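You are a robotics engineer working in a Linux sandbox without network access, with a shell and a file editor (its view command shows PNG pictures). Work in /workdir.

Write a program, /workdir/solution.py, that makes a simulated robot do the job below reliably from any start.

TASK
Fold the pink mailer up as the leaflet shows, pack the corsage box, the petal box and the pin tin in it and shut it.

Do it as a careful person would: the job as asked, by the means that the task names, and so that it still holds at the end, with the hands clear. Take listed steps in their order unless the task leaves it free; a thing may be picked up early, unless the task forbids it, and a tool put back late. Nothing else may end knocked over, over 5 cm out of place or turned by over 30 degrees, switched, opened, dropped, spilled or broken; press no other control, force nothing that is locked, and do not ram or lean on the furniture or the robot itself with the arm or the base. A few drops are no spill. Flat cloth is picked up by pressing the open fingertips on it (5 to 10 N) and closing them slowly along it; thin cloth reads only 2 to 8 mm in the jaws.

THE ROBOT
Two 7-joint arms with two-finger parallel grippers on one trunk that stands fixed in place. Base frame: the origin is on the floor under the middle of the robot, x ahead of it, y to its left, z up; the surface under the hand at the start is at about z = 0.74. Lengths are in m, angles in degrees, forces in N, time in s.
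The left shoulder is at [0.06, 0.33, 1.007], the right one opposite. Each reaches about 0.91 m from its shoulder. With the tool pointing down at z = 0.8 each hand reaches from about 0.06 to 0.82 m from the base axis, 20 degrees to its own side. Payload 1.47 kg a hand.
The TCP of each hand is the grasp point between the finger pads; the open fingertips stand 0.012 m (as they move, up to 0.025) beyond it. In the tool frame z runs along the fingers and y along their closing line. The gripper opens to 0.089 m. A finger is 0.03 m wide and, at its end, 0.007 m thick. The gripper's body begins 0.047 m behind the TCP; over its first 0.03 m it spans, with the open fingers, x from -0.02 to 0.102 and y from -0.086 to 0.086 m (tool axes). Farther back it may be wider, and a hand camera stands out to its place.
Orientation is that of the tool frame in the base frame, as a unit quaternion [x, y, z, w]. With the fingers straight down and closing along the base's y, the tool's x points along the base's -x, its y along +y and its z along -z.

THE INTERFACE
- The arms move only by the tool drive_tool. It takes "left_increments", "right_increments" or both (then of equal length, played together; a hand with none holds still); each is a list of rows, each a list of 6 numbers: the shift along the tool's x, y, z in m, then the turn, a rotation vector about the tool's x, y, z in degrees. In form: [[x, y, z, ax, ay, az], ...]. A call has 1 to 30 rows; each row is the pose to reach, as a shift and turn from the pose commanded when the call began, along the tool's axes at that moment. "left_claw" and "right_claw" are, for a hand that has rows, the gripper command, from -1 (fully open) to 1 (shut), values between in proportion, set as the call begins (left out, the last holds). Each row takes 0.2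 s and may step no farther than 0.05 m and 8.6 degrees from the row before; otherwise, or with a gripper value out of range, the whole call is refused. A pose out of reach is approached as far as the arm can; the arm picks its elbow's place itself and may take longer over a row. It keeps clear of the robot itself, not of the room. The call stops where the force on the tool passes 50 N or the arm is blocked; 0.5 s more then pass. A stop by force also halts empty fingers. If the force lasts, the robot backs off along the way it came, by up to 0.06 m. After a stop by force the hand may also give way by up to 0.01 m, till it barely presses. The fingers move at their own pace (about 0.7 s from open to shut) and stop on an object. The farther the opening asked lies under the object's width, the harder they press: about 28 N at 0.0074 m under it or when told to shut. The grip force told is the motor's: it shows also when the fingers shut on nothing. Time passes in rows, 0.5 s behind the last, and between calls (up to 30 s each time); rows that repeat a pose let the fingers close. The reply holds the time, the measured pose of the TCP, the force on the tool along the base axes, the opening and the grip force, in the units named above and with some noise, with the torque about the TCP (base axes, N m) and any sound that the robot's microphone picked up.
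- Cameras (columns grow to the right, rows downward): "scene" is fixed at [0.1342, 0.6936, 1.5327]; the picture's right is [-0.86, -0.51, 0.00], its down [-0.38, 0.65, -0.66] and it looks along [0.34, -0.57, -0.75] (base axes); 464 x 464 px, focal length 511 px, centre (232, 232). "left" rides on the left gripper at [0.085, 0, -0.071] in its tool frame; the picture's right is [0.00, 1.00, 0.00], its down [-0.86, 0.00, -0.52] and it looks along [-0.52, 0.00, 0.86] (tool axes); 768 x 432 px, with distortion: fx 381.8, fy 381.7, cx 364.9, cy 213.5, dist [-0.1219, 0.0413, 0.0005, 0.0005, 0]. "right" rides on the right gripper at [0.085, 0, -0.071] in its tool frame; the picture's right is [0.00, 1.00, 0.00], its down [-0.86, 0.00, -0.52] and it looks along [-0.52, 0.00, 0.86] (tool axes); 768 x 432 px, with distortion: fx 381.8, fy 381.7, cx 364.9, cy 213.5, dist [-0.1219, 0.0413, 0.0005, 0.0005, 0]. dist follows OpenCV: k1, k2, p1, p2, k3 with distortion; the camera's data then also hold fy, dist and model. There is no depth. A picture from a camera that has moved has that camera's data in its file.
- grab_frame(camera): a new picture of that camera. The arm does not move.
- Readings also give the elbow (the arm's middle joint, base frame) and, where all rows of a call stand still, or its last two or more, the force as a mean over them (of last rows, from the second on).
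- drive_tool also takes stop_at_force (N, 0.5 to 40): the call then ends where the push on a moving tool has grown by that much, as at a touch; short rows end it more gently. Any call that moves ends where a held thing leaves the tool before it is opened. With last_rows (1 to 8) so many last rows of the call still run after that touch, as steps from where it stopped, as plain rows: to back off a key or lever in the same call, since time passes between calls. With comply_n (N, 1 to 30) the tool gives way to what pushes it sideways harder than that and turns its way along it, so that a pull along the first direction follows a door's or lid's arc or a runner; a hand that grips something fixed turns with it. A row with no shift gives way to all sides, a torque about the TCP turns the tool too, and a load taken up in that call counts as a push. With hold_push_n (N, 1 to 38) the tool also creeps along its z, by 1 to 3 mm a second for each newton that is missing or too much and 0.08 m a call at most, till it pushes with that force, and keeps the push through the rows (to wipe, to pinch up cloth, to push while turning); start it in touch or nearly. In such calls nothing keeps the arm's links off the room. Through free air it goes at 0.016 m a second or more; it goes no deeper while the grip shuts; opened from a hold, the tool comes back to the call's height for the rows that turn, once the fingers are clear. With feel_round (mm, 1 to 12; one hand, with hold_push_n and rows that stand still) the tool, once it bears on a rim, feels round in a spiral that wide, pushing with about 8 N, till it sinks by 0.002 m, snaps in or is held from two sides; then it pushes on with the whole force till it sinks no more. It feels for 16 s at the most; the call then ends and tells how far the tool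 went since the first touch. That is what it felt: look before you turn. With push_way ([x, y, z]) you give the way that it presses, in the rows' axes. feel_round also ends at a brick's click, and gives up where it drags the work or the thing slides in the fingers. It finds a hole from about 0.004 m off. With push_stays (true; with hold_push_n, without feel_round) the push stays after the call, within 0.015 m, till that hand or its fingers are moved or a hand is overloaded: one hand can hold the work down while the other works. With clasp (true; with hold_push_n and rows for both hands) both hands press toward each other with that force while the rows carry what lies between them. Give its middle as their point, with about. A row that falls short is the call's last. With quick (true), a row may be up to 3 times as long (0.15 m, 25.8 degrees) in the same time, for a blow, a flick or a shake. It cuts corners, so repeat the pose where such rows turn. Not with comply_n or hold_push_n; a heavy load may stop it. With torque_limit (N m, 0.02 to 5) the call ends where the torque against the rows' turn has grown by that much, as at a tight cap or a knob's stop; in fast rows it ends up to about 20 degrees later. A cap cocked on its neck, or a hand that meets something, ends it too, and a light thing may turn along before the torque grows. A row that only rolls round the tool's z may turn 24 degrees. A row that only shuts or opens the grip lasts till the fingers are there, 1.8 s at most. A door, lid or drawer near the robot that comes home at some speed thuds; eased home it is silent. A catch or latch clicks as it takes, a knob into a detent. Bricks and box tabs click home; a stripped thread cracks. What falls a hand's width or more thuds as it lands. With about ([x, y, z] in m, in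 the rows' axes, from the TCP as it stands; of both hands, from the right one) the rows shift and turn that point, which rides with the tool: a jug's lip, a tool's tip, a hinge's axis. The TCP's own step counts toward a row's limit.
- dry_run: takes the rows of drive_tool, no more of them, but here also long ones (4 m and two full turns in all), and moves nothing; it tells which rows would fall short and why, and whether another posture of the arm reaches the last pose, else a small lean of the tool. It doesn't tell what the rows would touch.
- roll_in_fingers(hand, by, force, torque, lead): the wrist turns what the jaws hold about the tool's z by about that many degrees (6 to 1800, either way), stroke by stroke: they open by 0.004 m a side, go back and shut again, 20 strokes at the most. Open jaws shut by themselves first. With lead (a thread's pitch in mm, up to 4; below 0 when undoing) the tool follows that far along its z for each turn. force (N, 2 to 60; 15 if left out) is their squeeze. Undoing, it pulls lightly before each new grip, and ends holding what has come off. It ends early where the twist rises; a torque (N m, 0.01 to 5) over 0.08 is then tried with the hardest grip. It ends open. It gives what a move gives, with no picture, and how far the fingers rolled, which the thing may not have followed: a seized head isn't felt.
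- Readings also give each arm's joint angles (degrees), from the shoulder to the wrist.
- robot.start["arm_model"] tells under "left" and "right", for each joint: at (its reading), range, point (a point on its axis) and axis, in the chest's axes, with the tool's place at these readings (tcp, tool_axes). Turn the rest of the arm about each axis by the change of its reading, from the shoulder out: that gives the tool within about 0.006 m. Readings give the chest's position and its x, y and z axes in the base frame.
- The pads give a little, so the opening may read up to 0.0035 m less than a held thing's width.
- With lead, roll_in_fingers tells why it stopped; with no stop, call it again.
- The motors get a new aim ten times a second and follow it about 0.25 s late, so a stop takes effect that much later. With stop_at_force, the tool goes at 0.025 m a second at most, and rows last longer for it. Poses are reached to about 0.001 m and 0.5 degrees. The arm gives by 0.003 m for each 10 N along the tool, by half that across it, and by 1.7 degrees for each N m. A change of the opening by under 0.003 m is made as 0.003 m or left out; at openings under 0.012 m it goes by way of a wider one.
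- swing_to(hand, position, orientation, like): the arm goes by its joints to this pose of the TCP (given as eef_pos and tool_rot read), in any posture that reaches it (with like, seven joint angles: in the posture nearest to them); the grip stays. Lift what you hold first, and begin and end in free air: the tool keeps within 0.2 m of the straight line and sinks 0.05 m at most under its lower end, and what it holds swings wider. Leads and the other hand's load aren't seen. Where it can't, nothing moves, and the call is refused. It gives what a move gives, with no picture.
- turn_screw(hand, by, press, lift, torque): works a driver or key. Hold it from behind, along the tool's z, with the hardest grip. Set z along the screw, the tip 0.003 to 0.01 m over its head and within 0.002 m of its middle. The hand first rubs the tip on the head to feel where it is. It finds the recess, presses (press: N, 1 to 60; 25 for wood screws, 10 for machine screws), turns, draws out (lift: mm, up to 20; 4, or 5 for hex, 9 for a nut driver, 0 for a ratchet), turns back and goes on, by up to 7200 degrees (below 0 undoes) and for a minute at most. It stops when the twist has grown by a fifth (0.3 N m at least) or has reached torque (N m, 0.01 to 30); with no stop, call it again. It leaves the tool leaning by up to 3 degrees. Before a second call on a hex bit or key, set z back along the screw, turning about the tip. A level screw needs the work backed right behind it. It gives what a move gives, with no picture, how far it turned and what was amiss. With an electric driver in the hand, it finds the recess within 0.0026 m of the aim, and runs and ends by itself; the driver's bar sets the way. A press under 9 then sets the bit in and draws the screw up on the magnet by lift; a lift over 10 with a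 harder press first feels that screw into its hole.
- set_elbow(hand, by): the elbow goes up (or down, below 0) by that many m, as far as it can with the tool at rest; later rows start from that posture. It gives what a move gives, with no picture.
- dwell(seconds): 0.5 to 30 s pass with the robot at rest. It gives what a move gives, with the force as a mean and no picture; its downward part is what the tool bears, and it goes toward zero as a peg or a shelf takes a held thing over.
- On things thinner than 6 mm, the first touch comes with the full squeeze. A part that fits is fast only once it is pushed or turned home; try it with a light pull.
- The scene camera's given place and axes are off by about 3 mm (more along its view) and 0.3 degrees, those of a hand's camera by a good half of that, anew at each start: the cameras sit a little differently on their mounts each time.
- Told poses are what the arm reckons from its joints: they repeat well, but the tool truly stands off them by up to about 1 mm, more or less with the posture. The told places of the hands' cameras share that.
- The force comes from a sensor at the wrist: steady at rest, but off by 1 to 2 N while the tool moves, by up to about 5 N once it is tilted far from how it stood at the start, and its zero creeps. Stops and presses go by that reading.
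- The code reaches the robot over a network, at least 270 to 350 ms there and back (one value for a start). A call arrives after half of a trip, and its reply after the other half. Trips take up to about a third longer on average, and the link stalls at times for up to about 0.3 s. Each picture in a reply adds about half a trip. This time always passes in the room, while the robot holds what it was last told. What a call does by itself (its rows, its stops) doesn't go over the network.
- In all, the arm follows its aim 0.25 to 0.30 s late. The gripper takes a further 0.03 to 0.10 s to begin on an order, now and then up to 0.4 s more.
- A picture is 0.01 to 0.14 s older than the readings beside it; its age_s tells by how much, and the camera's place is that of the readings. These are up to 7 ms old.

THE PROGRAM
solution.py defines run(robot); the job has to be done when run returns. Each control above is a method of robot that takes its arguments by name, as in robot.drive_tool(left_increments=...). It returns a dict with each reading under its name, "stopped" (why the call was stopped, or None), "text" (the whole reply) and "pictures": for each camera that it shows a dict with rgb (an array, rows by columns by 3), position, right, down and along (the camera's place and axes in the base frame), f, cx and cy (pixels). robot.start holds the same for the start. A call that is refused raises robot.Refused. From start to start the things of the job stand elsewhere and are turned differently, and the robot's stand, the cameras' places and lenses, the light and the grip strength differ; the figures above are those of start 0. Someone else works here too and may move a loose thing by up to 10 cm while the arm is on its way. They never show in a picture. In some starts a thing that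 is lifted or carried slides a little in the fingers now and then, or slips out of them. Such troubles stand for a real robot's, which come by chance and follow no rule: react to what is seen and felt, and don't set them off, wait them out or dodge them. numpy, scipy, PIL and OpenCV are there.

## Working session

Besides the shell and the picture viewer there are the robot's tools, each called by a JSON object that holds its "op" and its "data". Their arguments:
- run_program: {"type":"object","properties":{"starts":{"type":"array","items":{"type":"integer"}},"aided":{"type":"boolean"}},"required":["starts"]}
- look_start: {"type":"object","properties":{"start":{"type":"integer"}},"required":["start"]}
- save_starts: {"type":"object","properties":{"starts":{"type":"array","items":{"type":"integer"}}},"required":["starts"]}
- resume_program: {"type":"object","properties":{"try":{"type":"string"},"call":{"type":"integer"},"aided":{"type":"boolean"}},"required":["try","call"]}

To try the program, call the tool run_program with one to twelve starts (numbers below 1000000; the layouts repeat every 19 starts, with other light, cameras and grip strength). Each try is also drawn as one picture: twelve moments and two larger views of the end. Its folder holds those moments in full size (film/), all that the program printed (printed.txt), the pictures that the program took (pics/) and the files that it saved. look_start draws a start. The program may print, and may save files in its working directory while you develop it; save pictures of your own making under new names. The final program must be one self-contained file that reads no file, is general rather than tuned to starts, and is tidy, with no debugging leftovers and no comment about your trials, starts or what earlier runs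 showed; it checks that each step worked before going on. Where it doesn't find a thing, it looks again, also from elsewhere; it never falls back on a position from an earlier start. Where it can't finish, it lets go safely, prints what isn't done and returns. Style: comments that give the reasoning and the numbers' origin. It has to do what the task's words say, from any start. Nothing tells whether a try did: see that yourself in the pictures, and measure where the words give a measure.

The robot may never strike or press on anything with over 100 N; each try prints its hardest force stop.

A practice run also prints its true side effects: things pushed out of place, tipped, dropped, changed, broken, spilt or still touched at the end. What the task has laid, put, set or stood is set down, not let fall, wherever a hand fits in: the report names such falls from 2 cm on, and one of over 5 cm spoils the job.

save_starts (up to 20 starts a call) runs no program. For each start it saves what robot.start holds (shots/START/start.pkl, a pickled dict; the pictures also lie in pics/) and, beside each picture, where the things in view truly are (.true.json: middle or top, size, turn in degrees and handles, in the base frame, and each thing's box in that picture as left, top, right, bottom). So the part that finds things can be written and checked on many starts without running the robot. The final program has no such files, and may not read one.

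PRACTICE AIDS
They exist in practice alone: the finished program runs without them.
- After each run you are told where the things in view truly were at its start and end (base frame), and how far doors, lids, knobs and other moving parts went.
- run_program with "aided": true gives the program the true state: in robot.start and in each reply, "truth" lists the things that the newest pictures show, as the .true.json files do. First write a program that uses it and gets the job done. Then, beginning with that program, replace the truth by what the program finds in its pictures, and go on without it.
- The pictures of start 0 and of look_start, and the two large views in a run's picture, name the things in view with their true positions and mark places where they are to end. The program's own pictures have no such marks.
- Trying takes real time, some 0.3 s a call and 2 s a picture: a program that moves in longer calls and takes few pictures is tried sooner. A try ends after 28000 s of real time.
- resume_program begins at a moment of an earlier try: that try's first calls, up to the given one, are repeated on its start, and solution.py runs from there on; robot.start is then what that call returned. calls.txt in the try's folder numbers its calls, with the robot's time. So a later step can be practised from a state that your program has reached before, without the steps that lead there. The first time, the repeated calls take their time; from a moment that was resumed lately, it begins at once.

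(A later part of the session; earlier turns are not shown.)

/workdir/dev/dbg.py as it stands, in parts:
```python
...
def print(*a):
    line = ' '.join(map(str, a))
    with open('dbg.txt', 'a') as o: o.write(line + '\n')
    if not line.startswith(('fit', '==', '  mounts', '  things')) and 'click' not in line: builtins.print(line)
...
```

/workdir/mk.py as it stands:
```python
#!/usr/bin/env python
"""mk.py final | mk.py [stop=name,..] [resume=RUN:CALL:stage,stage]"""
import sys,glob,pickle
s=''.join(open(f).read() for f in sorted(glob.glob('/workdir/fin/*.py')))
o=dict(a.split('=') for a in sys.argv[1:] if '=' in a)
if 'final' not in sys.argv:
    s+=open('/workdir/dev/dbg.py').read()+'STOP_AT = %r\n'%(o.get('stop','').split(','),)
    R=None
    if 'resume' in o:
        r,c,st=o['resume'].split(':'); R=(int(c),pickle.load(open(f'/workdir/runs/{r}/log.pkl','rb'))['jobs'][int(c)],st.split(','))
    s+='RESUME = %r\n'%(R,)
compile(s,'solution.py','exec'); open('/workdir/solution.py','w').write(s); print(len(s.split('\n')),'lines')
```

```bash
cd /workdir; cat fin/e_rig.py
```

```text
# ---------------------------------------------------------------- the arms

class Hitch(Exception):
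    """A step did not go as planned; the hands are to be cleared and the step tried again."""


class Slip(Hitch):
    """The robot reports that what a hand held has left it."""


class GiveUp(Exception):
    """The job can't be finished."""


def shoulder(s):
    return V(0.06, 0.33 * s, 1.007)


def heading_from(s, p):
    """Heading of a point from this side's shoulder; the wrist turns about 175 degrees either way of it."""
    x, y, _ = p - shoulder(s)
    return math.degrees(math.atan2(y, x))


def beyond_reach(s, p):
    """How far a point lies outside of what an upright tool reaches with the elbow still bent."""
    return np.linalg.norm((p - shoulder(s))[:2]) - 0.66


class Linkage:
    """The robot's own model of an arm, used to foresee and to choose where the elbow goes."""

    def __init__(self, model, side):
        self.model, self.side = {k: np.array(v, float) for k, v in model.items()}, side

    def stand(self, angles):
        """Each joint's point and axis, the TCP and the tool's axes."""
        m, R, t, points, axes = self.model, np.eye(3), V(0, 0, shoulder(1)[2]), [], []
        for point, axis, change in zip(m['point'], m['axis'], angles - m['at']):
            points.append(R @ point + t)
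            axes.append(R @ axis)
            Q = spin(axis, change)
            R, t = R @ Q, t + R @ (point - Q @ point)
        return np.array(points), np.array(axes), R @ m['tcp'] + t, R @ m['tool_axes'].T

    def inward(self, angles):
        """How far the elbow is turned from its highest place toward the other arm."""
        points = self.stand(angles)[0]
        axis, elbow = points[4] - points[0], points[3] - points[0]
        across = np.cross(axis, (0, 0, 1))
        up = np.cross(across, axis) / np.linalg.norm(axis)
        return self.side * math.degrees(math.atan2(elbow @ across, elbow @ up))

    def step(self, angles, pose, inward=None):
        """One step toward a pose with the least turning of the joints, which is how the arm follows its rows."""
        points, axes, tcp, R = self.stand(angles)
        J = np.c_[np.cross(axes, tcp - points), axes].T
        error = np.r_[pose.tcp - tcp, cv2.Rodrigues(pose.R @ R.T)[0].ravel()]
        if inward is not None:
            now = self.inward(angles)
            J = np.vstack([J, [self.inward(angles + e) - now for e in np.eye(7)]])
            error = np.r_[error, math.radians(inward - now)]
        change = np.degrees(J.T @ np.linalg.solve(J @ J.T + 1e-4 * np.eye(len(J)), error))
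        return angles + change * min(1, 20 / (abs(change).max() + 1e-9))

    def elbows(self, angles, rows):
        """Where the elbow will be after each row."""
        for row in rows:
            for _ in range(3):
                angles = self.step(angles, row)
            yield self.stand(angles)[0][3]

    def posture(self, pose, inward, near):
        """Joint angles for a pose. Of the shoulder's two ways to stand alike, that which is
        nearer to the angles given is taken, unless it is near the joints' ends at 175 degrees."""
        s, heading = self.side, heading_from(self.side, pose.tcp)
        angles = V(-s * heading, 20, 0, 110, 0, 80, s * (pose.az - heading))
        for part in np.r_[np.linspace(0, 1, 10), np.ones(10)]:
            angles = self.step(angles, Pose(pose.p, pose.az, part * pose.lean, pose.at), part * inward)
        ways = [np.r_[wrap(angles[:3] * (1, k, 1) + V(90, 0, 90) * (1 - k)), angles[3:]] for k in (1, -1)]
        return min(ways, key=lambda q: abs(q - near).max() + 1000 * max(0, abs(q[:3]).max() - 135))


ELBOW_Y = -0.375   # the room's wall stands as near as y = -0.52, and the arm is 0.12 m thick on that side
INWARD = {1: 0, -1: 40}    # the right arm reaches across; its elbow turned in keeps its wrist bent


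class Arms:
    """Moves the tools along poses in the base frame. Everything is keyed by side."""

    def __init__(self, robot):
        self.robot, self.last, self.aim, self.clicks = robot, robot.start, {}, 0
        self.linkage = {s: Linkage(robot.start['arm_model'][HAND[s]], s) for s in HAND}
        for s in HAND:
            self.sync(s)

    def read(self, s, what):
        return np.array(self.last[HAND[s] + '_' + what], float)

    def opening(self, s):
        return float(self.read(s, 'opening'))

    def push(self, s):
        """Upward force on the tool."""
        return self.read(s, 'force')[2]

    def pose(self, s):
        p = self.read(s, 'eef_pos')
        near = self.aim[s].az if s in self.aim else heading_from(s, p) + s * self.read(s, 'joint angles')[6]
        return Pose.of(p, Rot.from_quat(self.read(s, 'tool_rot')).as_matrix(), near)

    def sync(self, s):
        """Rows count from the commanded pose, which a stop resets to the measured one."""
        self.aim[s] = self.pose(s).about(self.aim[s].at if s in self.aim else (0, 0, 0))

    def call(self, control, **arguments):
        try:
            self.last = getattr(self.robot, control)(**arguments)
        except self.robot.Refused as refusal:
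            raise Hitch('%s was refused: %s' % (control, refusal))
        self.clicks += sum(line.count('click') for line in self.last['text'].split('\n') if line.startswith('heard'))

    def line(self, start, poses, step=0.04, turn=8.0):
        """Rows from start through the poses, none longer than step (m) and turn (degrees)."""
        rows = []
        for a, b in zip([start, *poses], poses):
            n = max(1, math.ceil(np.linalg.norm(b.tcp - a.tcp) / step), math.ceil(abs(b.az - a.az) / turn))
            while True:
                part = [a.toward(b, k / n) for k in range(n + 1)]
                if all(np.linalg.norm(u.tcp - v.tcp) <= step + 1e-6 and turn_between(u.R, v.R) <= turn + 1e-3
                       for u, v in zip(part, part[1:])):
                    break
                n += 1
            rows += part[1:]
        return rows

    def rows_clear_of_wall(self, rows):
        """How many of these rows the right arm can play before its elbow nears the room's wall.
        If that is none, the elbow is first turned up, which brings it back over the shoulder."""
        def count(y=ELBOW_Y):
            limit = min(y, self.read(-1, 'elbow')[1] - 0.005)
            elbows = self.linkage[-1].elbows(self.read(-1, 'joint angles'), rows)
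            return next((i for i, elbow in enumerate(elbows) if elbow[1] < limit), len(rows))

        if count() < min(3, len(rows)):
            self.call('set_elbow', hand='right', by=0.3)
            if self.last['stopped'] or 'out of reach' in self.last['text']:
                self.sync(-1)
            if count(ELBOW_Y - 0.035) < min(2, len(rows)):
                raise Hitch('the right elbow would come too near the wall')
        return max(count(), 2)

    def play(self, paths, openings=None, touch=None, **options):
        """Plays each hand's rows together. Returns whether the touch asked for was felt."""
        n = max(map(len, paths.values()))
        paths, misses = {s: list(rows) + [rows[-1]] * (n - len(rows)) for s, rows in paths.items()}, 0
        while any(paths.values()):
            n = self.rows_clear_of_wall(paths[-1][:30]) if -1 in paths else 30
            arguments = {'stop_at_force': touch} if touch else dict(options)
            for s, rows in paths.items():
                c = self.aim[s]
                arguments[HAND[s] + '_increments'] = [
                    np.r_[(b.tcp - c.tcp) @ c.R, Rot.from_matrix(c.R.T @ b.R).as_rotvec(degrees=True)].tolist()
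                    for b in rows[:n]]
                if openings and s in openings:
                    arguments[HAND[s] + '_claw'] = float(np.clip(1 - 2 * openings[s] / 0.0889, -1, 1))
            self.call('drive_tool', **arguments)
            stop = self.last['stopped'] or ''
            short = re.search(r'out of reach.*?row (\d+).*', self.last['text'])
            row = re.search(r'row (\d+)', stop) or short
            n = int(row.group(1)) if row else n
            asked = {s: rows[:n][-1] for s, rows in paths.items()}
            self.aim.update(asked)
            paths = {s: rows[n:] for s, rows in paths.items()}
            if not stop and not short:
                continue
            for s in paths:
                self.sync(s)
            if 'as much as was asked' in stop:
                return True
            if stop:
                raise (Slip if 'left the tool' in stop else Hitch)(stop)
            # A row missed by a hair does no harm: go on from where the arm got to.
            misses += 1
            if misses > 3 or any(np.linalg.norm(self.aim[s].tcp - asked[s].tcp) > 0.012 for s in paths):
                raise Hitch(short.group(0))
            paths = {s: [self.aim[s].toward(row, 0.5) for row in rows[:1]] + rows for s, rows in paths.items()}
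        return False

    def go(self, s, *poses, step=0.04, turn=8.0, opening=None, touch=None):
        return self.play({s: self.line(self.aim[s], poses, step, turn)},
                         None if opening is None else {s: opening}, touch)

    def both(self, left, right, step=0.04, openings=None):
        self.play({1: self.line(self.aim[1], left, step), -1: self.line(self.aim[-1], right, step)}, openings)

    def grip(self, s, opening, pose=None):
        """Sets the opening and waits for it. Narrowing on a fold lets the card slide
        between the pads, which the robot takes for a loss; nothing is lost then."""
        for _ in range(3):
            try:
                self.play({s: self.line(self.aim[s], [pose]) + [pose] * 2 if pose else [self.aim[s]]}, {s: opening})
                break
            except Slip:
                continue
        return self.opening(s)

    def pinch(self, s, what, most=0.0055):
        """Shuts on one layer of card, which reads 3 mm less the give of the pads."""
        if not 0.0012 < self.grip(s, 0) < most:
            raise Hitch('the fingers did not find the %s' % what)

    def release(self, s, opening, *away, step=0.04):
        """Opens, gives the fingers 0.8 s, then leaves."""
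        try:
            self.play({s: [self.aim[s]] * 4 + self.line(self.aim[s], away, step)}, {s: opening})
        except Slip:
            self.go(s, *away, step=step, opening=opening)

    def swing(self, s, pose, inward=INWARD):
        """Goes to a pose in free air by the joints, which also sets the posture."""
        like = self.linkage[s].posture(pose, inward[s], self.read(s, 'joint angles'))
        self.call('swing_to', hand=HAND[s], position=pose.tcp.tolist(),
                  orientation=Rot.from_matrix(pose.R).as_quat().tolist(), like=np.clip(like, -175, 175).tolist())
        self.aim[s] = pose
        self.sync(s)
        if self.last['stopped']:
            raise Hitch(self.last['stopped'])

    def swings_straight(self, s, pose):
        """Whether a swing to this pose keeps the fingertips within 0.035 m of the straight way."""
        linkage, start = self.linkage[s], self.read(s, 'joint angles')
        end = linkage.posture(pose, INWARD[s], start)
        way = np.linspace(self.aim[s].about(TIP).p, pose.about(TIP).p, 30)
        tips = (tcp + R @ TIP for _, _, tcp, R in map(linkage.stand, np.linspace(start, end, 7)))
        return all(np.linalg.norm(way - tip, axis=1).min() < 0.035 for tip in tips)

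    def unwind(self, s):
        """From move to move the elbow wanders and the joints wind up, so the posture is set anew."""
        linkage, angles, P = self.linkage[s], self.read(s, 'joint angles'), self.aim[s]
        if abs(linkage.inward(angles) - INWARD[s]) > 12 or abs(linkage.posture(P, INWARD[s], angles) - angles).max() > 60:
            self.swing_safely(s, P)

    def swing_safely(self, s, pose):
        """A swing that strays sideways sinks 0.05 m at most, so it is safe from 0.33 m above the table."""
        def high(P):
            return P.up(max(0, TABLE + 0.33 - P.tcp[2]))

        if self.swings_straight(s, pose):
            self.swing(s, pose)
        else:
            (self.swing if self.swings_straight(s, high(self.aim[s])) else self.go)(s, high(self.aim[s]))
            self.swing(s, high(pose))
            self.go(s, pose)

    def travel(self, s, pose):
        """A move through free air. Along rows the elbow drifts outward as the hand rises, so a swing is better.
        Nor do rows serve a wrist that is straight or bent backward: it would run into its stop."""
        if self.read(s, 'joint angles')[5] > 10 and not self.swings_straight(s, pose):
            self.go(s, pose)
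        else:
            self.swing_safely(s, pose)
```

```bash
cd /workdir; cat fin/i_pack.py; sed -n 1,175p fin/f_job.py
```

```text
# ---------------------------------------------------------------- packing

BOX_ROOM = np.array([(x, -0.135) for x in np.arange(-0.12, 0.13, 0.02)])    # lets the open gripper down beside the box


def corners_in_box(job, name):
    return job.box.local(ITEMS[name].faces(job.things[name])[0])


def is_inside(job, name):
    return (abs(corners_in_box(job, name).mean(0)[:2]) < (0.06, 0.1)).all()


def is_by_wall(job, name):
    """Where the wings and the flap come down, and where no finger fits in beside it."""
    x, y, _ = corners_in_box(job, name).T
    return x.min() < -0.051 or y.min() < -0.078 or y.max() > 0.081


def is_packed(job, name):
    """Set down in the box, clear of the walls; the boxes on their own sides, leaving the tin its room."""
    if name not in job.things or name in job.loose or not is_inside(job, name) or is_by_wall(job, name):
        return False
    item, y = ITEMS[name], corners_in_box(job, name)[:, 1]
    return item.round or (np.sign(item.y) * (y - ITEMS['pin tin'].y)).min() > 0.0215


def gate(M, at=TIP):
    """Beside the box, where the hand may turn without meeting the lid's wing."""
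    return M.pose((-0.03, -0.25, 0.13), 135, at=at)


def look_into_box(job):
    M = job.box
    job.go(-1, M.pose((-0.03, 0, 0.17), 180), opening=0.08)
    view = job.view('right')
    if not job.fit([view, job.view('left')]):
        raise Hitch('the mailer is not seen as expected')
    job.things = {name: f for name, f in job.things.items() if not is_inside(job, name)}
    note_things(job, [view])


def hunt(job, name):
    """Looks for a thing that is not where it was: in the box, then over the table on the right."""
    job.things.pop(name, None)
    job.go(-1, gate(job.box).up(0.04), opening=0.08)
    look_into_box(job)
    job.go(-1, gate(job.box).up(0.04))
    y = job.box.o[1]
    for x, dy, az in ((0.43, -0.27, 90), (0.43, -0.45, 90), (0.6, -0.35, 0), (0.3, -0.35, 150), (0.55, -0.55, 90)):
        if name in job.things:
            return
        job.go(-1, Pose((x, y + dy, TABLE + 0.27), az))
        note_things(job, [job.view('right'), job.view('scene')])
    if name not in job.things:
        raise GiveUp('the %s can no longer be found' % name)


def grasp_pose(job, name):
    """Fingertips at the level of the table, to either side of the thing's width."""
    item, f, M = ITEMS[name], job.things[name], job.box
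    at, p = (0, 0, tip_z(item.width)), V(f['x'], f['y'], TABLE)
    if is_inside(job, name):
        az = M.psi + (90 if item.round else 180 + wrap(f['psi'] - M.psi, 180))
        lean = 0 if item.round else np.interp(M.local(p)[1], (-0.05, -0.02, 0.02, 0.055), (8, 0, 0, -12))
        return Pose(p, az, M.vec(0, lean, 0)[:2], at)
    middle = heading_from(-1, p) + 60
    return Pose(p, 90 if item.round else middle + wrap(f['psi'] - middle, 180), at=at)


def slide_off_wall(job, name):
    """The shut fingers of the nearer hand press on the thing's top and draw it toward its place.
    The other hand holds the box, which slides on the table more easily than the thing on its floor."""
    item = ITEMS[name]
    x, y, _ = corners_in_box(job, name).mean(0)
    s = 1 if y > 0 else -1
    job.things.pop(name)
    job.go(-1, gate(job.box).up(0.04), watch_pose(job.box, -1))
    M = job.hold(-s)
    top = M.pose((min(x, -0.012), y, CARD + item.height), -90 * s, at=TIP)      # the gripper's body clears the lid
    job.go(s, top.up(0.13), top.up(0.035), opening=0)
    job.go(s, top.up(-0.005), step=0.003, touch=4)
    start = job.aim[s]
    end = start.moved(M.vec(*np.clip(1.3 * V(-x, item.y - y), -0.025, 0.025), 0))
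    job.play({s: [start] * 5 + job.line(start, [end, end], 0.002)}, hold_push_n=12)
    job.sync(s)
    job.go(s, job.aim[s].up(0.13), watch_pose(M, s))
    job.let_go()
    job.park(-s)
    job.look()


def pack(job, name):
    """The right hand takes a thing from wherever it lies and sets it down in its place in the box."""
    item = ITEMS[name]
    job.let_go()
    job.park(1)
    for _ in range(4):
        if name not in job.things:
            hunt(job, name)
            if is_packed(job, name):
                return
        inside, (x, y, _) = is_inside(job, name), corners_in_box(job, name).mean(0)
        if not inside and y > -0.195 and abs(x) < 0.15:
            job.park(-1)
            job.choose_station(LID_X, BOX_ROOM)
            job.drag(1)
            job.park(1)
            job.look()
        G = grasp_pose(job, name)
        way = [gate(job.box).up(0.04)] if inside != (job.box.local(job.aim[-1].tcp)[1] > -0.12) else []
        job.go(-1, *way, G.up(0.14), opening=0.08)
        job.sync(-1)
        under = np.interp(abs(y - item.y), (0.012, 0.035), (0, 0.019)) * (inside and item.round)     # the tin on a box
        seen = find_item(job.view('right'), item, job.state, G.p[:2], 0.15, GROUND + under)
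        job.things.pop(name)
        if seen:
            job.things[name] = seen
            if seen['whole'] and math.hypot(seen['x'] - G.p[0], seen['y'] - G.p[1]) < 0.025:
                break
    else:
        raise Hitch('the %s is not seen under the hand' % name)

    if is_packed(job, name):
        return
    if inside and is_by_wall(job, name):
        slide_off_wall(job, name)
        return

    # It may lie on the board, the table or the box's floor, so the fingertips feel for the ground.
    G = grasp_pose(job, name)
    job.go(-1, G.up(0.1), G.up(0.04), step=0.025, opening=item.width + (0.012 if inside else 0.02))
    job.things.pop(name)
    job.loose.discard(name)
    job.go(-1, G.up(-0.003), step=0.003, touch=2.5)
    ground = job.aim[-1].p[2] - TABLE
    if ground > under + 0.017:
        raise Hitch('a finger came down on the %s' % name)
    height = item.height - 0.011
    G = G.up(min(ground, 0.022 if under else 0.006) + height)
    job.go(-1, G)
    if abs(job.grip(-1, item.width - 0.008) - item.width) > 0.004:
        raise Hitch('the fingers did not close on the %s' % name)
    job.loose.add(name)

    def slot(M):
        """A leaning thing lands on its inner edge. The tin is gripped along x, between the other two."""
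        if item.round:
            return M.pose((-0.008, item.y, CARD + height), 90, at=G.at)
        edge = -math.copysign(item.width / 2, item.y)
        return M.pose((0.002, item.y + edge, CARD), 180, (0, item.lean), (0, edge, G.at[2] + height)).about(G.at)

    try:
        D = slot(job.box)
        way, lift = ([], 0.03) if inside else ([D.put(gate(job.box).p, G.at)], 0.1)
        job.go(-1, G.up(lift), *way, step=0.03)
        if not inside and not job.fit([job.view('left')]):
            raise Hitch('the mailer is not seen as expected')
        D = slot(job.box)
        job.go(-1, D.up(lift), D.up(0.016), step=0.03)
    except Hitch:
        if job.opening(-1) > item.width - 0.004:       # still held: back to where it came from
            job.go(-1, job.aim[-1].up(0.05), G.up(0.1), G, step=0.03)
        raise
    job.go(-1, D.up(-0.003), step=0.002, touch=3)
    job.loose.discard(name)
    job.release(-1, item.width + 0.007, job.aim[-1].back(0.03), step=0.01)
    job.go(-1, job.aim[-1].moved(job.box.vec(-0.01, 0, 0.11)))
    look_into_box(job)


# ---------------------------------------------------------------- looking, holding, trying again

WORK_Y = 0.2


def watch_pose(M, s, lean=55):
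    """Out of the way at the box's side, with the box in the hand's camera, and not too near the shoulder."""
    P = M.pose((-0.02, 0.24 * s, 0.21), -90 * s, (0, lean * s))
    return P.moved((max(0, 0.41 - P.p[0]), 0, 0))


def hold_pose(M, s):
    """Pinching the front wall from above, leaning out so that the other hand has room."""
    return M.pose((-0.0615, 0.056 * s, 0.052), -90 * s, (0, 35 * s))


class Job(Arms):
    """The arms together with what is known of the scene."""

    def __init__(self, robot):
        super().__init__(robot)
        self.mounts = {camera: np.zeros(6) for camera in robot.start['pictures']}
        self.woods, self.calibrated = {}, False
        self.state = {}       # the mailer: x, y, psi and the angles of the hinges worked so far
        self.things = {}      # where each thing to pack was last seen
        self.loose = set()    # the things that were picked up and have not been set down
        self.edge = None      # the table's front edge
        self.station = None   # where the mailer is to stand for the work in hand
        self.tabs = {1: 0, -1: 0}   # clicks heard from each side wall's two tabs
        self.locked = set()   # the hinges that those tabs hold at 90 degrees
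        self.holder = None    # the hand that has the front wall

    @property
    def box(self):
        return Frame(self.state['x'], self.state['y'], self.state['psi'])

    def angle(self, name):
        return self.state.get(name, 0)

    @property
    def lid_angle(self):
        """Against the table: 90 upright, 180 shut."""
        return self.angle('back') + self.angle('lid')

    def view(self, camera, reply=None):
        picture = (reply or self.robot.grab_frame(camera=camera))['pictures'][camera]
        blocks = [part for s in HAND for part in gripper_parts(self.pose(s), self.opening(s))]
        view = View(picture, self.mounts[camera], self.woods.get(camera), blocks)
        self.woods[camera] = view.wood_colour
        return view

    def fit(self, views, expect=None, sweeps=(), least=0.5):
        """Updates the mailer's state if the pictures pin it down to 3 mm and
        confirm the `least` share of its outline; tells whether they did."""
        guess = {**self.state, **(expect or {})}
        unsure = [*(expect or ()), *(k for changes in sweeps for k in changes[0])]
        spread = {**{k: 4 for k in guess if k not in self.locked}, **dict.fromkeys(unsure, 12),
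                  'x': 0.02, 'y': 0.02, 'psi': 6}
        state, errors, share, count = find_mailer(views, guess, spread, sweeps)
        if share < least or count < 50 or max(errors['x'], errors['y']) > 0.003:
            return False
        self.state = state
        return True

    def look(self, expect=None, sweeps=()):
        """Measures the mailer with both hands' cameras. `expect` gives what the last moves should
        have changed, `sweeps` what else may have come of them."""
        for s in HAND:
            if s != self.holder:
                self.unwind(s)
                self.sync(s)
        if not self.fit([self.view(HAND[s]) for s in HAND], expect, sweeps):
            self.state.update(expect or {})
            raise Hitch('the mailer is not seen as expected')
        return self.box

    def relocate(self):
        """Finds the mailer wherever it is and however its folds stand, from more than one place."""
        sweeps = sweep(-60, 110, *(k for k in PANELS if k in self.state and k not in self.locked))
        for shift in ((0, 0, 0.03), (0.05, 0.03, 0.07), (-0.03, -0.03, 0.05)):
            views = [self.view(camera) for camera in self.mounts]
            self.state = search_mailer(views, self.state)
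            M = Frame(self.state['x'], self.state['y'], 0)
            for s in (-1, 1):
                self.swing_safely(s, watch_pose(M, s).moved(shift))
            if self.fit([self.view(HAND[s]) for s in HAND], sweeps=sweeps):
                return
        raise GiveUp('the mailer can no longer be made out')

    def park(self, s):
        self.travel(s, watch_pose(self.box, s))

    def hold(self, s, press=0.003, grasp=hold_pose):
        """Takes the front wall with this hand, pressing the box lightly onto the table, and parks the other.
        The pinch squares the box to the hand, so the frame returned is exact along x."""
        if self.holder != s:
            self.let_go()
            for _ in range(3):
                M = self.box
                self.play({s: self.line(self.aim[s], [hold_pose(M, s).up(0.13)]),
                           -s: self.line(self.aim[-s], [watch_pose(M, -s)])}, {s: 0.04})
                if self.look().gap(M) < 0.025:
                    break
            P = grasp(self.box, s)
            self.go(s, P.up(0.05))
            self.go(s, P, step=0.012)
            self.pinch(s, 'front wall')
            self.holder = s
        self.go(s, grasp(self.box, s).up(-press))
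        return self.box

    def let_go(self):
        if self.holder:
            s, self.holder = self.holder, None
            P = self.aim[s].up(0.003)
            self.go(s, P)
            self.release(s, 0.03, P.up(0.11))

    def choose_station(self, x, outline, turn=0):
        """Both arms work best with the mailer at y = 0.2. It goes farther left, turning by `turn` degrees a metre,
        where its outline would come within 0.085 m of a thing: the board reaches 0.071 m from those on it."""
        y = WORK_Y
        for name, f in self.things.items():
            if f['y'] < WORK_Y and not is_inside(self, name):
                left = 0.085 ** 2 - (x + outline[:, 0] - f['x']) ** 2
                y = max([y, *(f['y'] - outline[left > 0, 1] + np.sqrt(left[left > 0]))])
        self.station = Frame(x, y, turn * (y - WORK_Y))
        return self.station

    def drag(self, s):
        """Slides the box by its front wall to its station, by the way that is farthest from the things."""
        if self.station.gap(self.box) > 0.012:
            (x0, y0, _), (x, y, _), psi = self.hold(s, press=0).o, self.station.o, self.station.psi
            corner = Frame(x0, y, psi) if y > y0 else Frame(x, y0, psi)
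            self.go(s, hold_pose(corner, s), hold_pose(self.station, s), step=0.012, turn=3)
            self.state.update(x=x, y=y, psi=psi)
            self.let_go()

    def clear(self):
        """Lets go of everything and raises both hands out of the work. A lifted blank is set down first."""
        holder, self.holder = self.holder, None
        for s in sorted(HAND, key=lambda s: (s == holder, -self.aim[s].tcp[2])):
            self.sync(s)
            if s == holder and self.aim[s].tcp[2] > TABLE + 0.07:
                self.go(s, self.aim[s].up(TABLE + 0.05 - self.aim[s].tcp[2]), step=0.015)
            self.grip(s, min(0.085, self.opening(s) + 0.012))
            # Along the fingers if that is free, else straight up, else away from the other arm.
            for out in (self.aim[s].back(0.05), self.aim[s].up(0.05), self.aim[s].moved((0.03, 0.04 * s, 0.03))):
                try:
                    self.go(s, out, out.up(max(0.02, TABLE + 0.24 - out.tcp[2])), step=0.015)
                    break
                except Hitch:
                    continue

    def achieve(self, what, done, action, *arguments, tries=4):
        """Repeats an action until `done` says so. After a hitch the hands are cleared and the mailer is found anew."""
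        lost = False
        for left in range(tries, -1, -1):
            try:
                if lost:
                    self.clear()
                    self.relocate()
                lost = False
                if done():
                    return
                if 0 < left < tries:
                    print('%s: trying again' % what)
                if left:
                    action(self, *arguments)
            except Hitch as hitch:
                print('%s: %s; looking again' % (what, hitch))
                lost = True
        raise GiveUp(what + ' did not work')
```

```bash
cd /workdir; sed -n '255,330p' runs/099_start147/calls.txt | cut -c1-150; cat /tmp/t.sh; cat dev/dbg.py | head -80
```

```text
255 513.9 s drive_tool
256 516.8 s drive_tool
257 517.1 s grab_frame
258 520.3 s drive_tool
259 523.1 s drive_tool
260 526.1 s drive_tool
261 527.5 s drive_tool
262 529.4 s drive_tool
263 529.7 s grab_frame
264 530.2 s grab_frame
265 531.8 s swing_to
266 534.2 s swing_to
267 535.4 s swing_to
268 535.8 s grab_frame
269 536.3 s grab_frame
270 539.7 s drive_tool
271 540.8 s drive_tool
272 542.0 s drive_tool
273 544.1 s drive_tool
274 545.4 s drive_tool
275 547.1 s drive_tool
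276 548.1 s drive_tool
277 549.2 s drive_tool
278 550.5 s drive_tool
279 551.6 s drive_tool
280 554.0 s drive_tool
281 554.4 s grab_frame
282 554.8 s grab_frame
283 555.3 s grab_frame
284 557.4 s drive_tool
285 559.5 s drive_tool
286 560.5 s drive_tool
287 561.9 s drive_tool
288 563.1 s drive_tool
289 564.1 s drive_tool
290 565.2 s drive_tool
291 566.5 s drive_tool
292 567.6 s drive_tool
293 568.6 s drive_tool
294 569.8 s drive_tool
295 571.9 s drive_tool
296 572.2 s grab_frame
297 572.7 s grab_frame
298 573.2 s grab_frame
299 577.0 s swing_to
300 578.4 s swing_to
301 578.8 s grab_frame
302 579.3 s grab_frame
303 582.3 s swing_to
304 583.5 s swing_to
305 584.6 s swing_to
306 585.0 s grab_frame
307 585.5 s grab_frame
308 588.9 s drive_tool
309 590.0 s drive_tool
310 591.3 s drive_tool
311 593.3 s drive_tool
312 594.6 s drive_tool
313 596.9 s drive_tool
314 598.0 s drive_tool
315 599.0 s drive_tool
316 600.1 s drive_tool
317 601.2 s drive_tool
318 603.7 s drive_tool
319 604.0 s grab_frame
320 604.5 s grab_frame
321 605.1 s grab_frame
322 606.9 s drive_tool
323 608.1 s drive_tool
324 610.2 s drive_tool
325 611.3 s drive_tool
326 612.7 s drive_tool
327 613.7 s drive_tool
328 614.8 s drive_tool
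329 616.0 s drive_tool
330 617.0 s drive_tool
t(){ awk -v a=$2 -v b=$3 '/^#/{n=substr($1,2)+0} n>=a&&n<=b' runs/$1/trace.txt | sed -E 's/\| q .*//; s/ (L|R)(BE|FE|O|T|I|W)=[0-9-]+//g; s/ t=[0-9]+//; s/ w[0-9.]+//g; s/ (back|front)=(89|90|91)//g' | cut -c1-150; }
d(){ sed -E 's/ (LT|LI|RT|RI) [0-9\/]+//g' runs/$1/dbg.txt | cut -c1-130; }


# ======== development only
import pickle, sys, traceback
LOG = {'views': [], 'fits': [], 'calls': []}
NAMES = {'front wall': 'front', 'back wall': 'back', 'lid': 'lid', 'tuck flap': 'flap'}
for _s, _n in (('left', 'L'), ('right', 'R')):
    for _a, _b in (('front ear', 'front ear'), ('back ear', 'back ear'), ('outer wall', 'outer'), ('wall top', 'top'), ('inner wall', 'inner'), ('lid wing', 'wing')): NAMES[_s + ' ' + _a] = _n + ' ' + _b
SEEN = set()
import builtins
def print(*a):
    line = ' '.join(map(str, a))
    with open('dbg.txt', 'a') as o: o.write(line + '\n')
    if not line.startswith(('fit', '==', '  mounts', '  things')) and 'click' not in line: builtins.print(line)
class Spy:
    def __init__(self, robot): self.r, self.start, self.Refused, self.T, self.n, self.t = robot, robot.start, robot.Refused, {}, 0, 0
    def __getattr__(self, name):
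        def f(**kw):
            r = getattr(self.r, name)(**kw); self.n += 1; self.t = r.get('time', self.t)
            for t in r.get('truth', []):
                k = t['name'].replace('pink mailer ', '')
                if k == 'pink mailer': self.T.update(x=t['centre'][0], y=t['centre'][1], psi=wrap(t['yaw'] + 90), tilt=t['tilt'])
                elif k in NAMES and 'now' in t: self.T[NAMES[k]] = t['now']
                elif k in ITEMS: self.T[k] = (*t['centre'], t['yaw'], t['tilt'])
            if name != 'grab_frame':
                LOG['calls'].append((self.n, name, kw, {k: v for k, v in r.items() if k not in ('pictures', 'truth')}))
                fr = [x for x in traceback.extract_stack() if x.name not in ('f', 'call', 'play', 'go', 'both', '<module>', 'wrapped', '<lambda>', 'grip', 'release', 'rows_clear_of_wall')][-1]
                line = '#%d t=%.0f %s:%d' % (self.n, self.t, fr.name, fr.lineno)
                for h in ('left', 'right'):
                    p = V(*r[h + '_eef_pos']); p = Frame(self.T['x'], self.T['y'], self.T['psi']).local(p) if 'x' in self.T else p
                    line += ' | %s %s F%s w%.1f' % (h[0], np.round(p * 1000).astype(int).tolist(), np.round(r[h + '_force']).astype(int).tolist(), r[h + '_opening'] * 1000)
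                line += ' | ' + ' '.join('%s=%.0f' % (short(k), v) for k, v in self.T.items() if k in PANELS and abs(v) > 1.5)
                line += ' | q %s %s' % tuple(np.round(r[h + '_joint angles']).astype(int).tolist() for h in ('left', 'right')) + ' ey%.0f' % (1000 * r['right_elbow'][1]) + (' ' + name.upper() if name != 'drive_tool' else '')
                notes = [l for l in r['text'].split('\n') if l.strip() and 'joints allow' not in l and not l.startswith(('left_', 'right_', 'time', 'chest', 'truth', 'stops so far')) and 'as much as was asked' not in l]
                notes = [l for l in notes if not (l.startswith('hardest') and l in SEEN)]; SEEN.update(notes)
                with open('trace.txt', 'a') as o: o.write(line + ''.join('\n   >> ' + l for l in notes) + '\n')
                for l in notes[:2]: print('  #%d %s: %s' % (self.n, fr.name, l[:110]))
            return r
        return f
def short(k): return ''.join(w[0] for w in k.split()).upper() if ' ' in k else k
_view, _find, _calibrate = Job.view, find_mailer, calibrate
def view(self, camera, reply=None):
    v = _view(self, camera, reply); v.tag = (self.robot.n if reply is None else 0, camera)
    LOG['views'].append(dict(tag=v.tag, mount=self.mounts[camera].copy(), wood=v.wood_colour, hands=[(self.pose(s).tcp, self.pose(s).R, self.opening(s)) for s in HAND]))
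    return v
Job.view = view
def find_mailer(views, state, spread, sweeps=()):
    sw = [k for c in sweeps for k in c[0]]
    fit = s, e, share, count = _find(views, state, spread, sweeps); T = SPY.T
    LOG['fits'].append(dict(tags=[v.tag for v in views], state=dict(state), spread=spread, sweeps=sweeps, fit=(dict(s), e, share, count), truth=dict(T)))
    line = 'fit #%d q=%.2f n=%d' % (SPY.n, share, count)
    if 'x' in T:
        line += ' err %.1f %.1f %.1f' % (1e3 * (s['x'] - T['x']), 1e3 * (s['y'] - T['y']), s['psi'] - T['psi'])
        line += ''.join(' %s %.0f/%.0f' % (short(k), s.get(k, 0), T[k]) for k in PANELS if k in T and (abs(s.get(k, 0) - T[k]) > 3 or k in sw))
    else: line += ' %.3f %.3f %.1f' % (s['x'], s['y'], s['psi']) + ''.join(' %s %.0f' % (short(k), s[k]) for k in sw)
    print(line); return fit
def logged(fn):
    def wrapped(job, *a):
        print('== %s%s #%d t=%.0f' % (fn.__name__, a if a else '', SPY.n, SPY.t))
        LOG.setdefault('jobs', {})[SPY.n] = pickle.dumps({k: v for k, v in vars(job).items() if k not in ('robot', 'last', 'aim', 'edge', 'linkage', 'station')} | {'edge': job.edge and (*job.edge.o[:2], job.edge.psi), 'station': job.station and (*job.station.o[:2], job.station.psi), 'az': {s: job.aim[s].az for s in HAND}})
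        if fn.__name__ in STOP_AT: raise GiveUp('stop for the test')
        r = fn(job, *a)
        if fn.__name__ == 'calibrate': print('  mounts', *[np.round(job.mounts[h] * (1e3, 1e3, 1e3, 1, 1, 1), 1) for h in HAND.values()], 'edge', np.round(job.edge.o[:2], 4), round(job.edge.psi, 1), 'err', [round(float(job.state[k] - SPY.T.get(k, 0)), 4) for k in ('x', 'y', 'psi')])
        if fn.__name__ == 'pack': print('  things', [(n[:3], np.round(job.box.local(V(f['x'], f['y'], 0))[:2] * 1000).tolist(), n in SPY.T and np.round(Frame(SPY.T['x'], SPY.T['y'], SPY.T['psi']).local(SPY.T[n][:3]) * 1000).tolist()) for n, f in job.things.items()])
        return r
    return wrapped
for _n in 'survey calibrate lift_front crease_front fold_back fold_ears raise_side square_back roll_side pack slide_off_wall hunt fold_lid_parts shut_lid tuck_flap'.split(): globals()[_n] = logged(globals()[_n])
def reloc(job):
    job.things.pop('petal box', None); job.relocate()
def dropper(key, y):
    name = next(n for n in ITEMS if n.startswith(key))
    def stage(job):
        _go = Job.go
        def go(self, s, *poses, **k):
            f = sys._getframe(1)
            if f.f_code.co_name == 'pack' and f.f_locals['name'] == name and 'D' in f.f_locals and len(poses) == 2 and abs(poses[1].p[2] - f.f_locals['D'].p[2] - 0.016) < 1e-6:
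                Job.go = _go
                a, b = self.aim[-1], poses[0]; ya, yb = (self.box.local(P.p)[1] for P in (a, b))
                _go(self, -1, a.toward(b, min(1, (y / 1000 - ya) / (yb - ya)))); self.grip(-1, ITEMS[name].width + 0.01)
                self.robot.grab_frame(camera='left'); print('== DROPPED', name, SPY.T.get(name) and np.round(Frame(SPY.T['x'], SPY.T['y'], SPY.T['psi']).local(V(*SPY.T[name][:3])) * 1000), SPY.T.get(name, [0] * 5)[3:])
```

```bash
cd /workdir; python mk.py; sed -n '225,256p' runs/099_start147/calls.txt | cut -c1-60 | tr '\n' ';'
```

```text
2007 lines
225 457.5 s drive_tool;226 459.1 s swing_to;227 459.4 s grab_frame;228 459.9 s grab_frame;229 461.4 s drive_tool;230 463.6 s drive_tool;231 464.7 s drive_tool;232 467.4 s drive_tool;233 469.2 s swing_to;234 471.9 s drive_tool;235 472.2 s grab_frame;236 474.4 s drive_tool;237 478.3 s drive_tool;238 479.4 s drive_tool;239 481.4 s drive_tool;240 484.5 s drive_tool;241 484.9 s grab_frame;242 489.0 s drive_tool;243 491.9 s drive_tool;244 494.6 s drive_tool;245 496.1 s drive_tool;246 498.2 s drive_tool;247 498.5 s grab_frame;248 499.0 s grab_frame;249 500.7 s swing_to;250 503.9 s drive_tool;251 504.2 s grab_frame;252 507.1 s drive_tool;253 511.0 s drive_tool;254 512.1 s drive_tool;255 513.9 s drive_tool;256 516.8 s drive_tool;
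```

{"op": "run_program", "data": {"starts": [147,139], "aided": true}}

```text
start 147: the program ran to its end; ended at 698 s after 343 calls; force stops 0; side effects: none; picture: runs/100_start147/film.png
truly, at the start (base frame, m): pink mailer middle [0.524, 0.228, 0.741], turned -78.0 degrees; corsage box middle [0.531, -0.099, 0.756], turned -46.0 degrees; pink mailer inside top [0.528, 0.229, 0.743], turned -78.0 degrees; petal box middle [0.47, -0.159, 0.755], turned -46.0 degrees; pin tin middle [0.409, -0.218, 0.754], turned -46.0 degrees; pink mailer front wall middle [0.434, 0.208, 0.741], turned to 0.0 degrees (shut 90.0, open 0.0); order board middle [0.47, -0.159, 0.743], turned -46.0 degrees; pink mailer right front ear middle [0.462, 0.084, 0.741], turned to -0.0 degrees (shut 90.0, open 0.0); pink mailer left front ear middle [0.407, 0.333, 0.741], turned to -0.0 degrees (shut 90.0, open 0.0); pink mailer right outer wall middle [0.553, 0.096, 0.741], turned to 0.0 degrees (shut 90.0, open 0.0); pink mailer right wall top middle [0.56, 0.062, 0.741], turned to 0.0 degrees (shut 90.0, open 0.0); pink mailer left outer wall middle [0.495, 0.36, 0.741], turned to 0.0 degrees (shut 90.0, open 0.0); pink mailer back wall middle [0.615, 0.248, 0.741], turned to -0.0 degrees (shut 90.0, open 0.0); pink mailer right inner wall middle [0.568, 0.028, 0.741], turned to 0.0 degrees (shut 90.0, open 0.0); pink mailer left wall top middle [0.488, 0.394, 0.741], turned to 0.0 degrees (shut 90.0, open 0.0); pink mailer right back ear middle [0.641, 0.123, 0.741], turned to 0.0 degrees (shut 90.0, open 0.0)
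truly, at the end (base frame, m): pink mailer left wall top middle [0.447, 0.307, 0.804], turned to 93.0 degrees (shut 90.0, open 0.0); pink mailer left outer wall middle [0.447, 0.31, 0.773], turned to 89.6 degrees (shut 90.0, open 0.0); pink mailer left lid wing middle [0.448, 0.299, 0.779], turned to 89.0 degrees (shut 90.0, open 0.0); pink mailer left inner wall middle [0.447, 0.303, 0.773], turned to 86.4 degrees (shut 90.0, open 0.0); pink mailer right wall top middle [0.449, 0.107, 0.804], turned to 92.6 degrees (shut 90.0, open 0.0); pink mailer lid middle [0.449, 0.207, 0.802], turned to 91.5 degrees (shut 90.0, open 0.0); pink mailer right outer wall middle [0.449, 0.103, 0.773], turned to 89.6 degrees (shut 90.0, open 0.0); pink mailer back wall middle [0.509, 0.207, 0.773], turned to 90.7 degrees (shut 90.0, open 0.0); pink mailer tuck flap middle [0.389, 0.206, 0.772], turned to 88.1 degrees (shut 90.0, open 0.0); pink mailer front wall middle [0.386, 0.206, 0.773], turned to 89.7 degrees (shut 90.0, open 0.0); pink mailer right inner wall middle [0.449, 0.11, 0.773], turned to 86.8 degrees (shut 90.0, open 0.0); pink mailer right lid wing middle [0.449, 0.12, 0.779], turned to 103.2 degrees (shut 90.0, open 0.0); order board middle [0.47, -0.159, 0.743], turned -46.0 degrees
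truly, parts that move: pink mailer front wall turns from 90 (shut) to 0 (open) degrees: 0 at the start, 0 to 160.9 on the way, 89.7 at the end; pink mailer right front ear turns from 90 (shut) to 0 (open) degrees: -0 at the start, -77.2 to 169.9 on the way, 89.5 at the end; pink mailer left front ear turns from 90 (shut) to 0 (open) degrees: -0 at the start, -77.2 to 163 on the way, 89.5 at the end; pink mailer right outer wall turns from 90 (shut) to 0 (open) degrees: 0 at the start, -0.3 to 90.4 on the way, 89.6 at the end; pink mailer right wall top turns from 90 (shut) to 0 (open) degrees: 0 at the start, 0 to 98.9 on the way, 92.6 at the end; pink mailer left outer wall turns from 90 (shut) to 0 (open) degrees: 0 at the start, 0 to 90.4 on the way, 89.6 at the end; pink mailer back wall turns from 90 (shut) to 0 (open) degrees: -0 at the start, -0.2 to 160.8 on the way, 90.7 at the end; pink mailer right inner wall turns from 90 (shut) to 0 (open) degrees: 0 at the start, 0 to 108.2 on the way, 86.8 at the end
The mailer is folded, packed and shut.

start 139: the program ran to its end; ended at 703 s after 341 calls; force stops 0; side effects: none; picture: runs/100_start139/film.png
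truly, at the start (base frame, m): pink mailer middle [0.49, 0.278, 0.741], turned -69.0 degrees; corsage box middle [0.573, -0.177, 0.756], turned -133.0 degrees; pink mailer inside top [0.494, 0.28, 0.743], turned -69.0 degrees; petal box middle [0.511, -0.119, 0.755], turned -133.0 degrees; pin tin middle [0.449, -0.061, 0.754], turned -133.0 degrees; order board middle [0.511, -0.119, 0.743], turned -133.0 degrees; pink mailer front wall middle [0.404, 0.246, 0.741], turned to 0.0 degrees (shut 90.0, open 0.0); pink mailer left front ear middle [0.359, 0.365, 0.741], turned to -0.0 degrees (shut 90.0, open 0.0); pink mailer right inner wall middle [0.563, 0.088, 0.741], turned to 0.0 degrees (shut 90.0, open 0.0); pink mailer left outer wall middle [0.442, 0.405, 0.741], turned to 0.0 degrees (shut 90.0, open 0.0); pink mailer right front ear middle [0.45, 0.127, 0.741], turned to -0.0 degrees (shut 90.0, open 0.0); pink mailer left wall top middle [0.43, 0.437, 0.741], turned to 0.0 degrees (shut 90.0, open 0.0); pink mailer right wall top middle [0.551, 0.12, 0.741], turned to 0.0 degrees (shut 90.0, open 0.0); pink mailer left inner wall middle [0.418, 0.469, 0.741], turned to 0.0 degrees (shut 90.0, open 0.0); pink mailer right outer wall middle [0.538, 0.152, 0.741], turned to 0.0 degrees (shut 90.0, open 0.0); pink mailer back wall middle [0.577, 0.311, 0.741], turned to -0.0 degrees (shut 90.0, open 0.0)
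truly, at the end (base frame, m): pink mailer left wall top middle [0.449, 0.31, 0.804], turned to 91.2 degrees (shut 90.0, open 0.0); pink mailer left outer wall middle [0.449, 0.313, 0.773], turned to 89.6 degrees (shut 90.0, open 0.0); pink mailer left lid wing middle [0.45, 0.302, 0.779], turned to 89.0 degrees (shut 90.0, open 0.0); pink mailer left inner wall middle [0.449, 0.306, 0.773], turned to 88.1 degrees (shut 90.0, open 0.0); pink mailer right wall top middle [0.45, 0.11, 0.804], turned to 92.9 degrees (shut 90.0, open 0.0); pink mailer lid middle [0.45, 0.21, 0.802], turned to 91.5 degrees (shut 90.0, open 0.0); pink mailer right outer wall middle [0.45, 0.106, 0.773], turned to 89.6 degrees (shut 90.0, open 0.0); pink mailer back wall middle [0.511, 0.21, 0.773], turned to 90.7 degrees (shut 90.0, open 0.0); pink mailer tuck flap middle [0.391, 0.21, 0.772], turned to 88.1 degrees (shut 90.0, open 0.0); pink mailer front wall middle [0.388, 0.21, 0.773], turned to 89.7 degrees (shut 90.0, open 0.0); pink mailer right inner wall middle [0.45, 0.113, 0.773], turned to 86.5 degrees (shut 90.0, open 0.0); pink mailer right lid wing middle [0.45, 0.123, 0.779], turned to 103.2 degrees (shut 90.0, open 0.0); order board middle [0.511, -0.119, 0.743], turned -133.0 degrees
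truly, parts that move: pink mailer front wall turns from 90 (shut) to 0 (open) degrees: 0 at the start, 0 to 160.8 on the way, 89.7 at the end; pink mailer left front ear turns from 90 (shut) to 0 (open) degrees: -0 at the start, -76.6 to 165 on the way, 89.5 at the end; pink mailer right inner wall turns from 90 (shut) to 0 (open) degrees: 0 at the start, 0 to 109 on the way, 86.5 at the end; pink mailer left outer wall turns from 90 (shut) to 0 (open) degrees: 0 at the start, 0 to 90.4 on the way, 89.6 at the end; pink mailer right front ear turns from 90 (shut) to 0 (open) degrees: -0 at the start, -76.6 to 164.6 on the way, 89.5 at the end; pink mailer left wall top turns from 90 (shut) to 0 (open) degrees: 0 at the start, 0 to 99.1 on the way, 91.2 at the end; pink mailer right wall top turns from 90 (shut) to 0 (open) degrees: 0 at the start, 0 to 98.9 on the way, 92.9 at the end; pink mailer left inner wall turns from 90 (shut) to 0 (open) degrees: 0 at the start, 0 to 109.4 on the way, 88.1 at the end
The mailer is folded, packed and shut.
```

```bash
cd /workdir; grep -n "== pack" runs/100_start147/dbg.txt; awk '/^#/{n=substr($1,2)+0} n>=243&&n<=275' runs/100_start147/trace.txt | sed -E 's/\| l [^|]*//; s/\| [a-zA-Z]+=[^|]*//; s/\| q \[[^]]*\]/q/' | cut -c1-170
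cat > /tmp/probe.py <<'E'
def run(robot):
    s = robot.start
    print(s['time'], [round(x,3) for x in s['right_eef_pos']], [round(x,2) for x in s['right_tool_rot']], s['right_joint angles'], s['right_elbow'])
    print([l for l in s['text'].split('\n') if not l.startswith(('left_','right_','time','chest'))])
E
```

```text
36:== pack('corsage box',) #234 t=467
40:== pack('petal box',) #250 t=497
44:== pack('pin tin',) #266 t=528
#244 t=489 pack:1620 | r [3, 45, 55] F[0, 0, 0] w49.1 q [-96, -59, 133, 75, 56, 59, -153] ey-66
#245 t=492 pack:1625 | r [3, 45, 39] F[1, 1, 0] w49.1 q [-96, -61, 134, 75, 57, 57, -153] ey-63
#246 t=494 pack:1627 | r [3, 39, 68] F[0, 0, 0] w57.1 q [-95, -57, 132, 76, 56, 59, -153] ey-69
#247 t=496 pack:1628 | r [-8, 37, 179] F[0, 1, 0] w57.1 q [-92, -49, 126, 74, 50, 70, -148] ey-90
#248 t=497 look_into_box:1495 | r [-29, 0, 171] F[1, 1, 0] w80.1 q [-88, -50, 122, 74, 41, 77, -145] ey-87
#251 t=500 swing:822 | r [-29, 0, 170] F[1, 1, 0] w80.1 q [-88, -50, 122, 74, 41, 78, -145] ey-87 SWING_TO
#252 t=503 pack:1572 | r [22, -341, 163] F[0, 1, 0] w80.1 q [-68, -28, 87, 127, 33, 59, -132] ey-186
#254 t=505 pack:1592 | r [29, -359, 63] F[0, 0, 0] w65.3 q [-89, -31, 110, 131, 43, 46, -142] ey-161
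#255 t=509 pack:1595 | r [30, -358, 26] F[1, 1, 0] w65.3 q [-95, -35, 118, 131, 49, 42, -146] ey-145
#256 t=510 pack:1601 | r [29, -359, 33] F[0, 0, 0] w65.3 q [-94, -34, 117, 131, 48, 43, -146] ey-149
#257 t=512 pack:1602 | r [29, -359, 33] F[1, 0, 0] w44.0 q [-94, -34, 117, 131, 48, 43, -146] ey-149
#258 t=515 pack:1616 | r [-32, -246, 153] F[1, 0, 0] w44.0 q [-64, -24, 100, 122, 20, 60, -154] ey-193
#260 t=518 pack:1620 | r [2, -45, 51] F[1, 1, 0] w44.0 q [-94, -58, 130, 78, 38, 70, -147] ey-68
#261 t=522 pack:1625 | r [1, -45, 33] F[1, 0, 0] w44.0 q [-94, -59, 131, 78, 39, 68, -147] ey-65
#262 t=524 pack:1627 | r [1, -42, 62] F[1, 1, 0] w52.0 q [-94, -57, 129, 77, 38, 71, -147] ey-69
#263 t=526 pack:1628 | r [-9, -42, 172] F[0, 0, 0] w52.0 q [-92, -49, 125, 72, 33, 83, -144] ey-90
#264 t=528 look_into_box:1495 | r [-30, 1, 170] F[1, 0, 0] w80.1 q [-90, -48, 126, 74, 38, 76, -143] ey-91
#267 t=530 swing:822 | r [-30, 1, 170] F[1, 0, 0] w80.1 q [-90, -48, 126, 74, 38, 76, -143] ey-91 SWING_TO
#268 t=534 pack:1572 | r [-36, -404, 164] F[1, 1, 0] w80.1 q [-50, -37, 65, 141, 38, 63, -100] ey-177
#270 t=536 pack:1592 | r [-31, -418, 64] F[1, 0, 0] w65.3 q [-69, -26, 90, 147, 42, 41, -103] ey-191
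#271 t=540 pack:1595 | r [-31, -419, 26] F[1, 0, 0] w65.3 q [-83, -26, 106, 147, 47, 34, -106] ey-185
#272 t=541 pack:1601 | r [-32, -419, 31] F[1, 0, 0] w65.3 q [-81, -25, 104, 148, 46, 35, -106] ey-189
#273 t=543 pack:1602 | r [-32, -420, 31] F[1, 0, 0] w45.6 q [-81, -25, 104, 148, 46, 35, -106] ey-190
#274 t=546 pack:1616 | r [-31, -250, 154] F[1, 0, 0] w45.6 q [-58, -34, 89, 126, 39, 62, -80] ey-166
```

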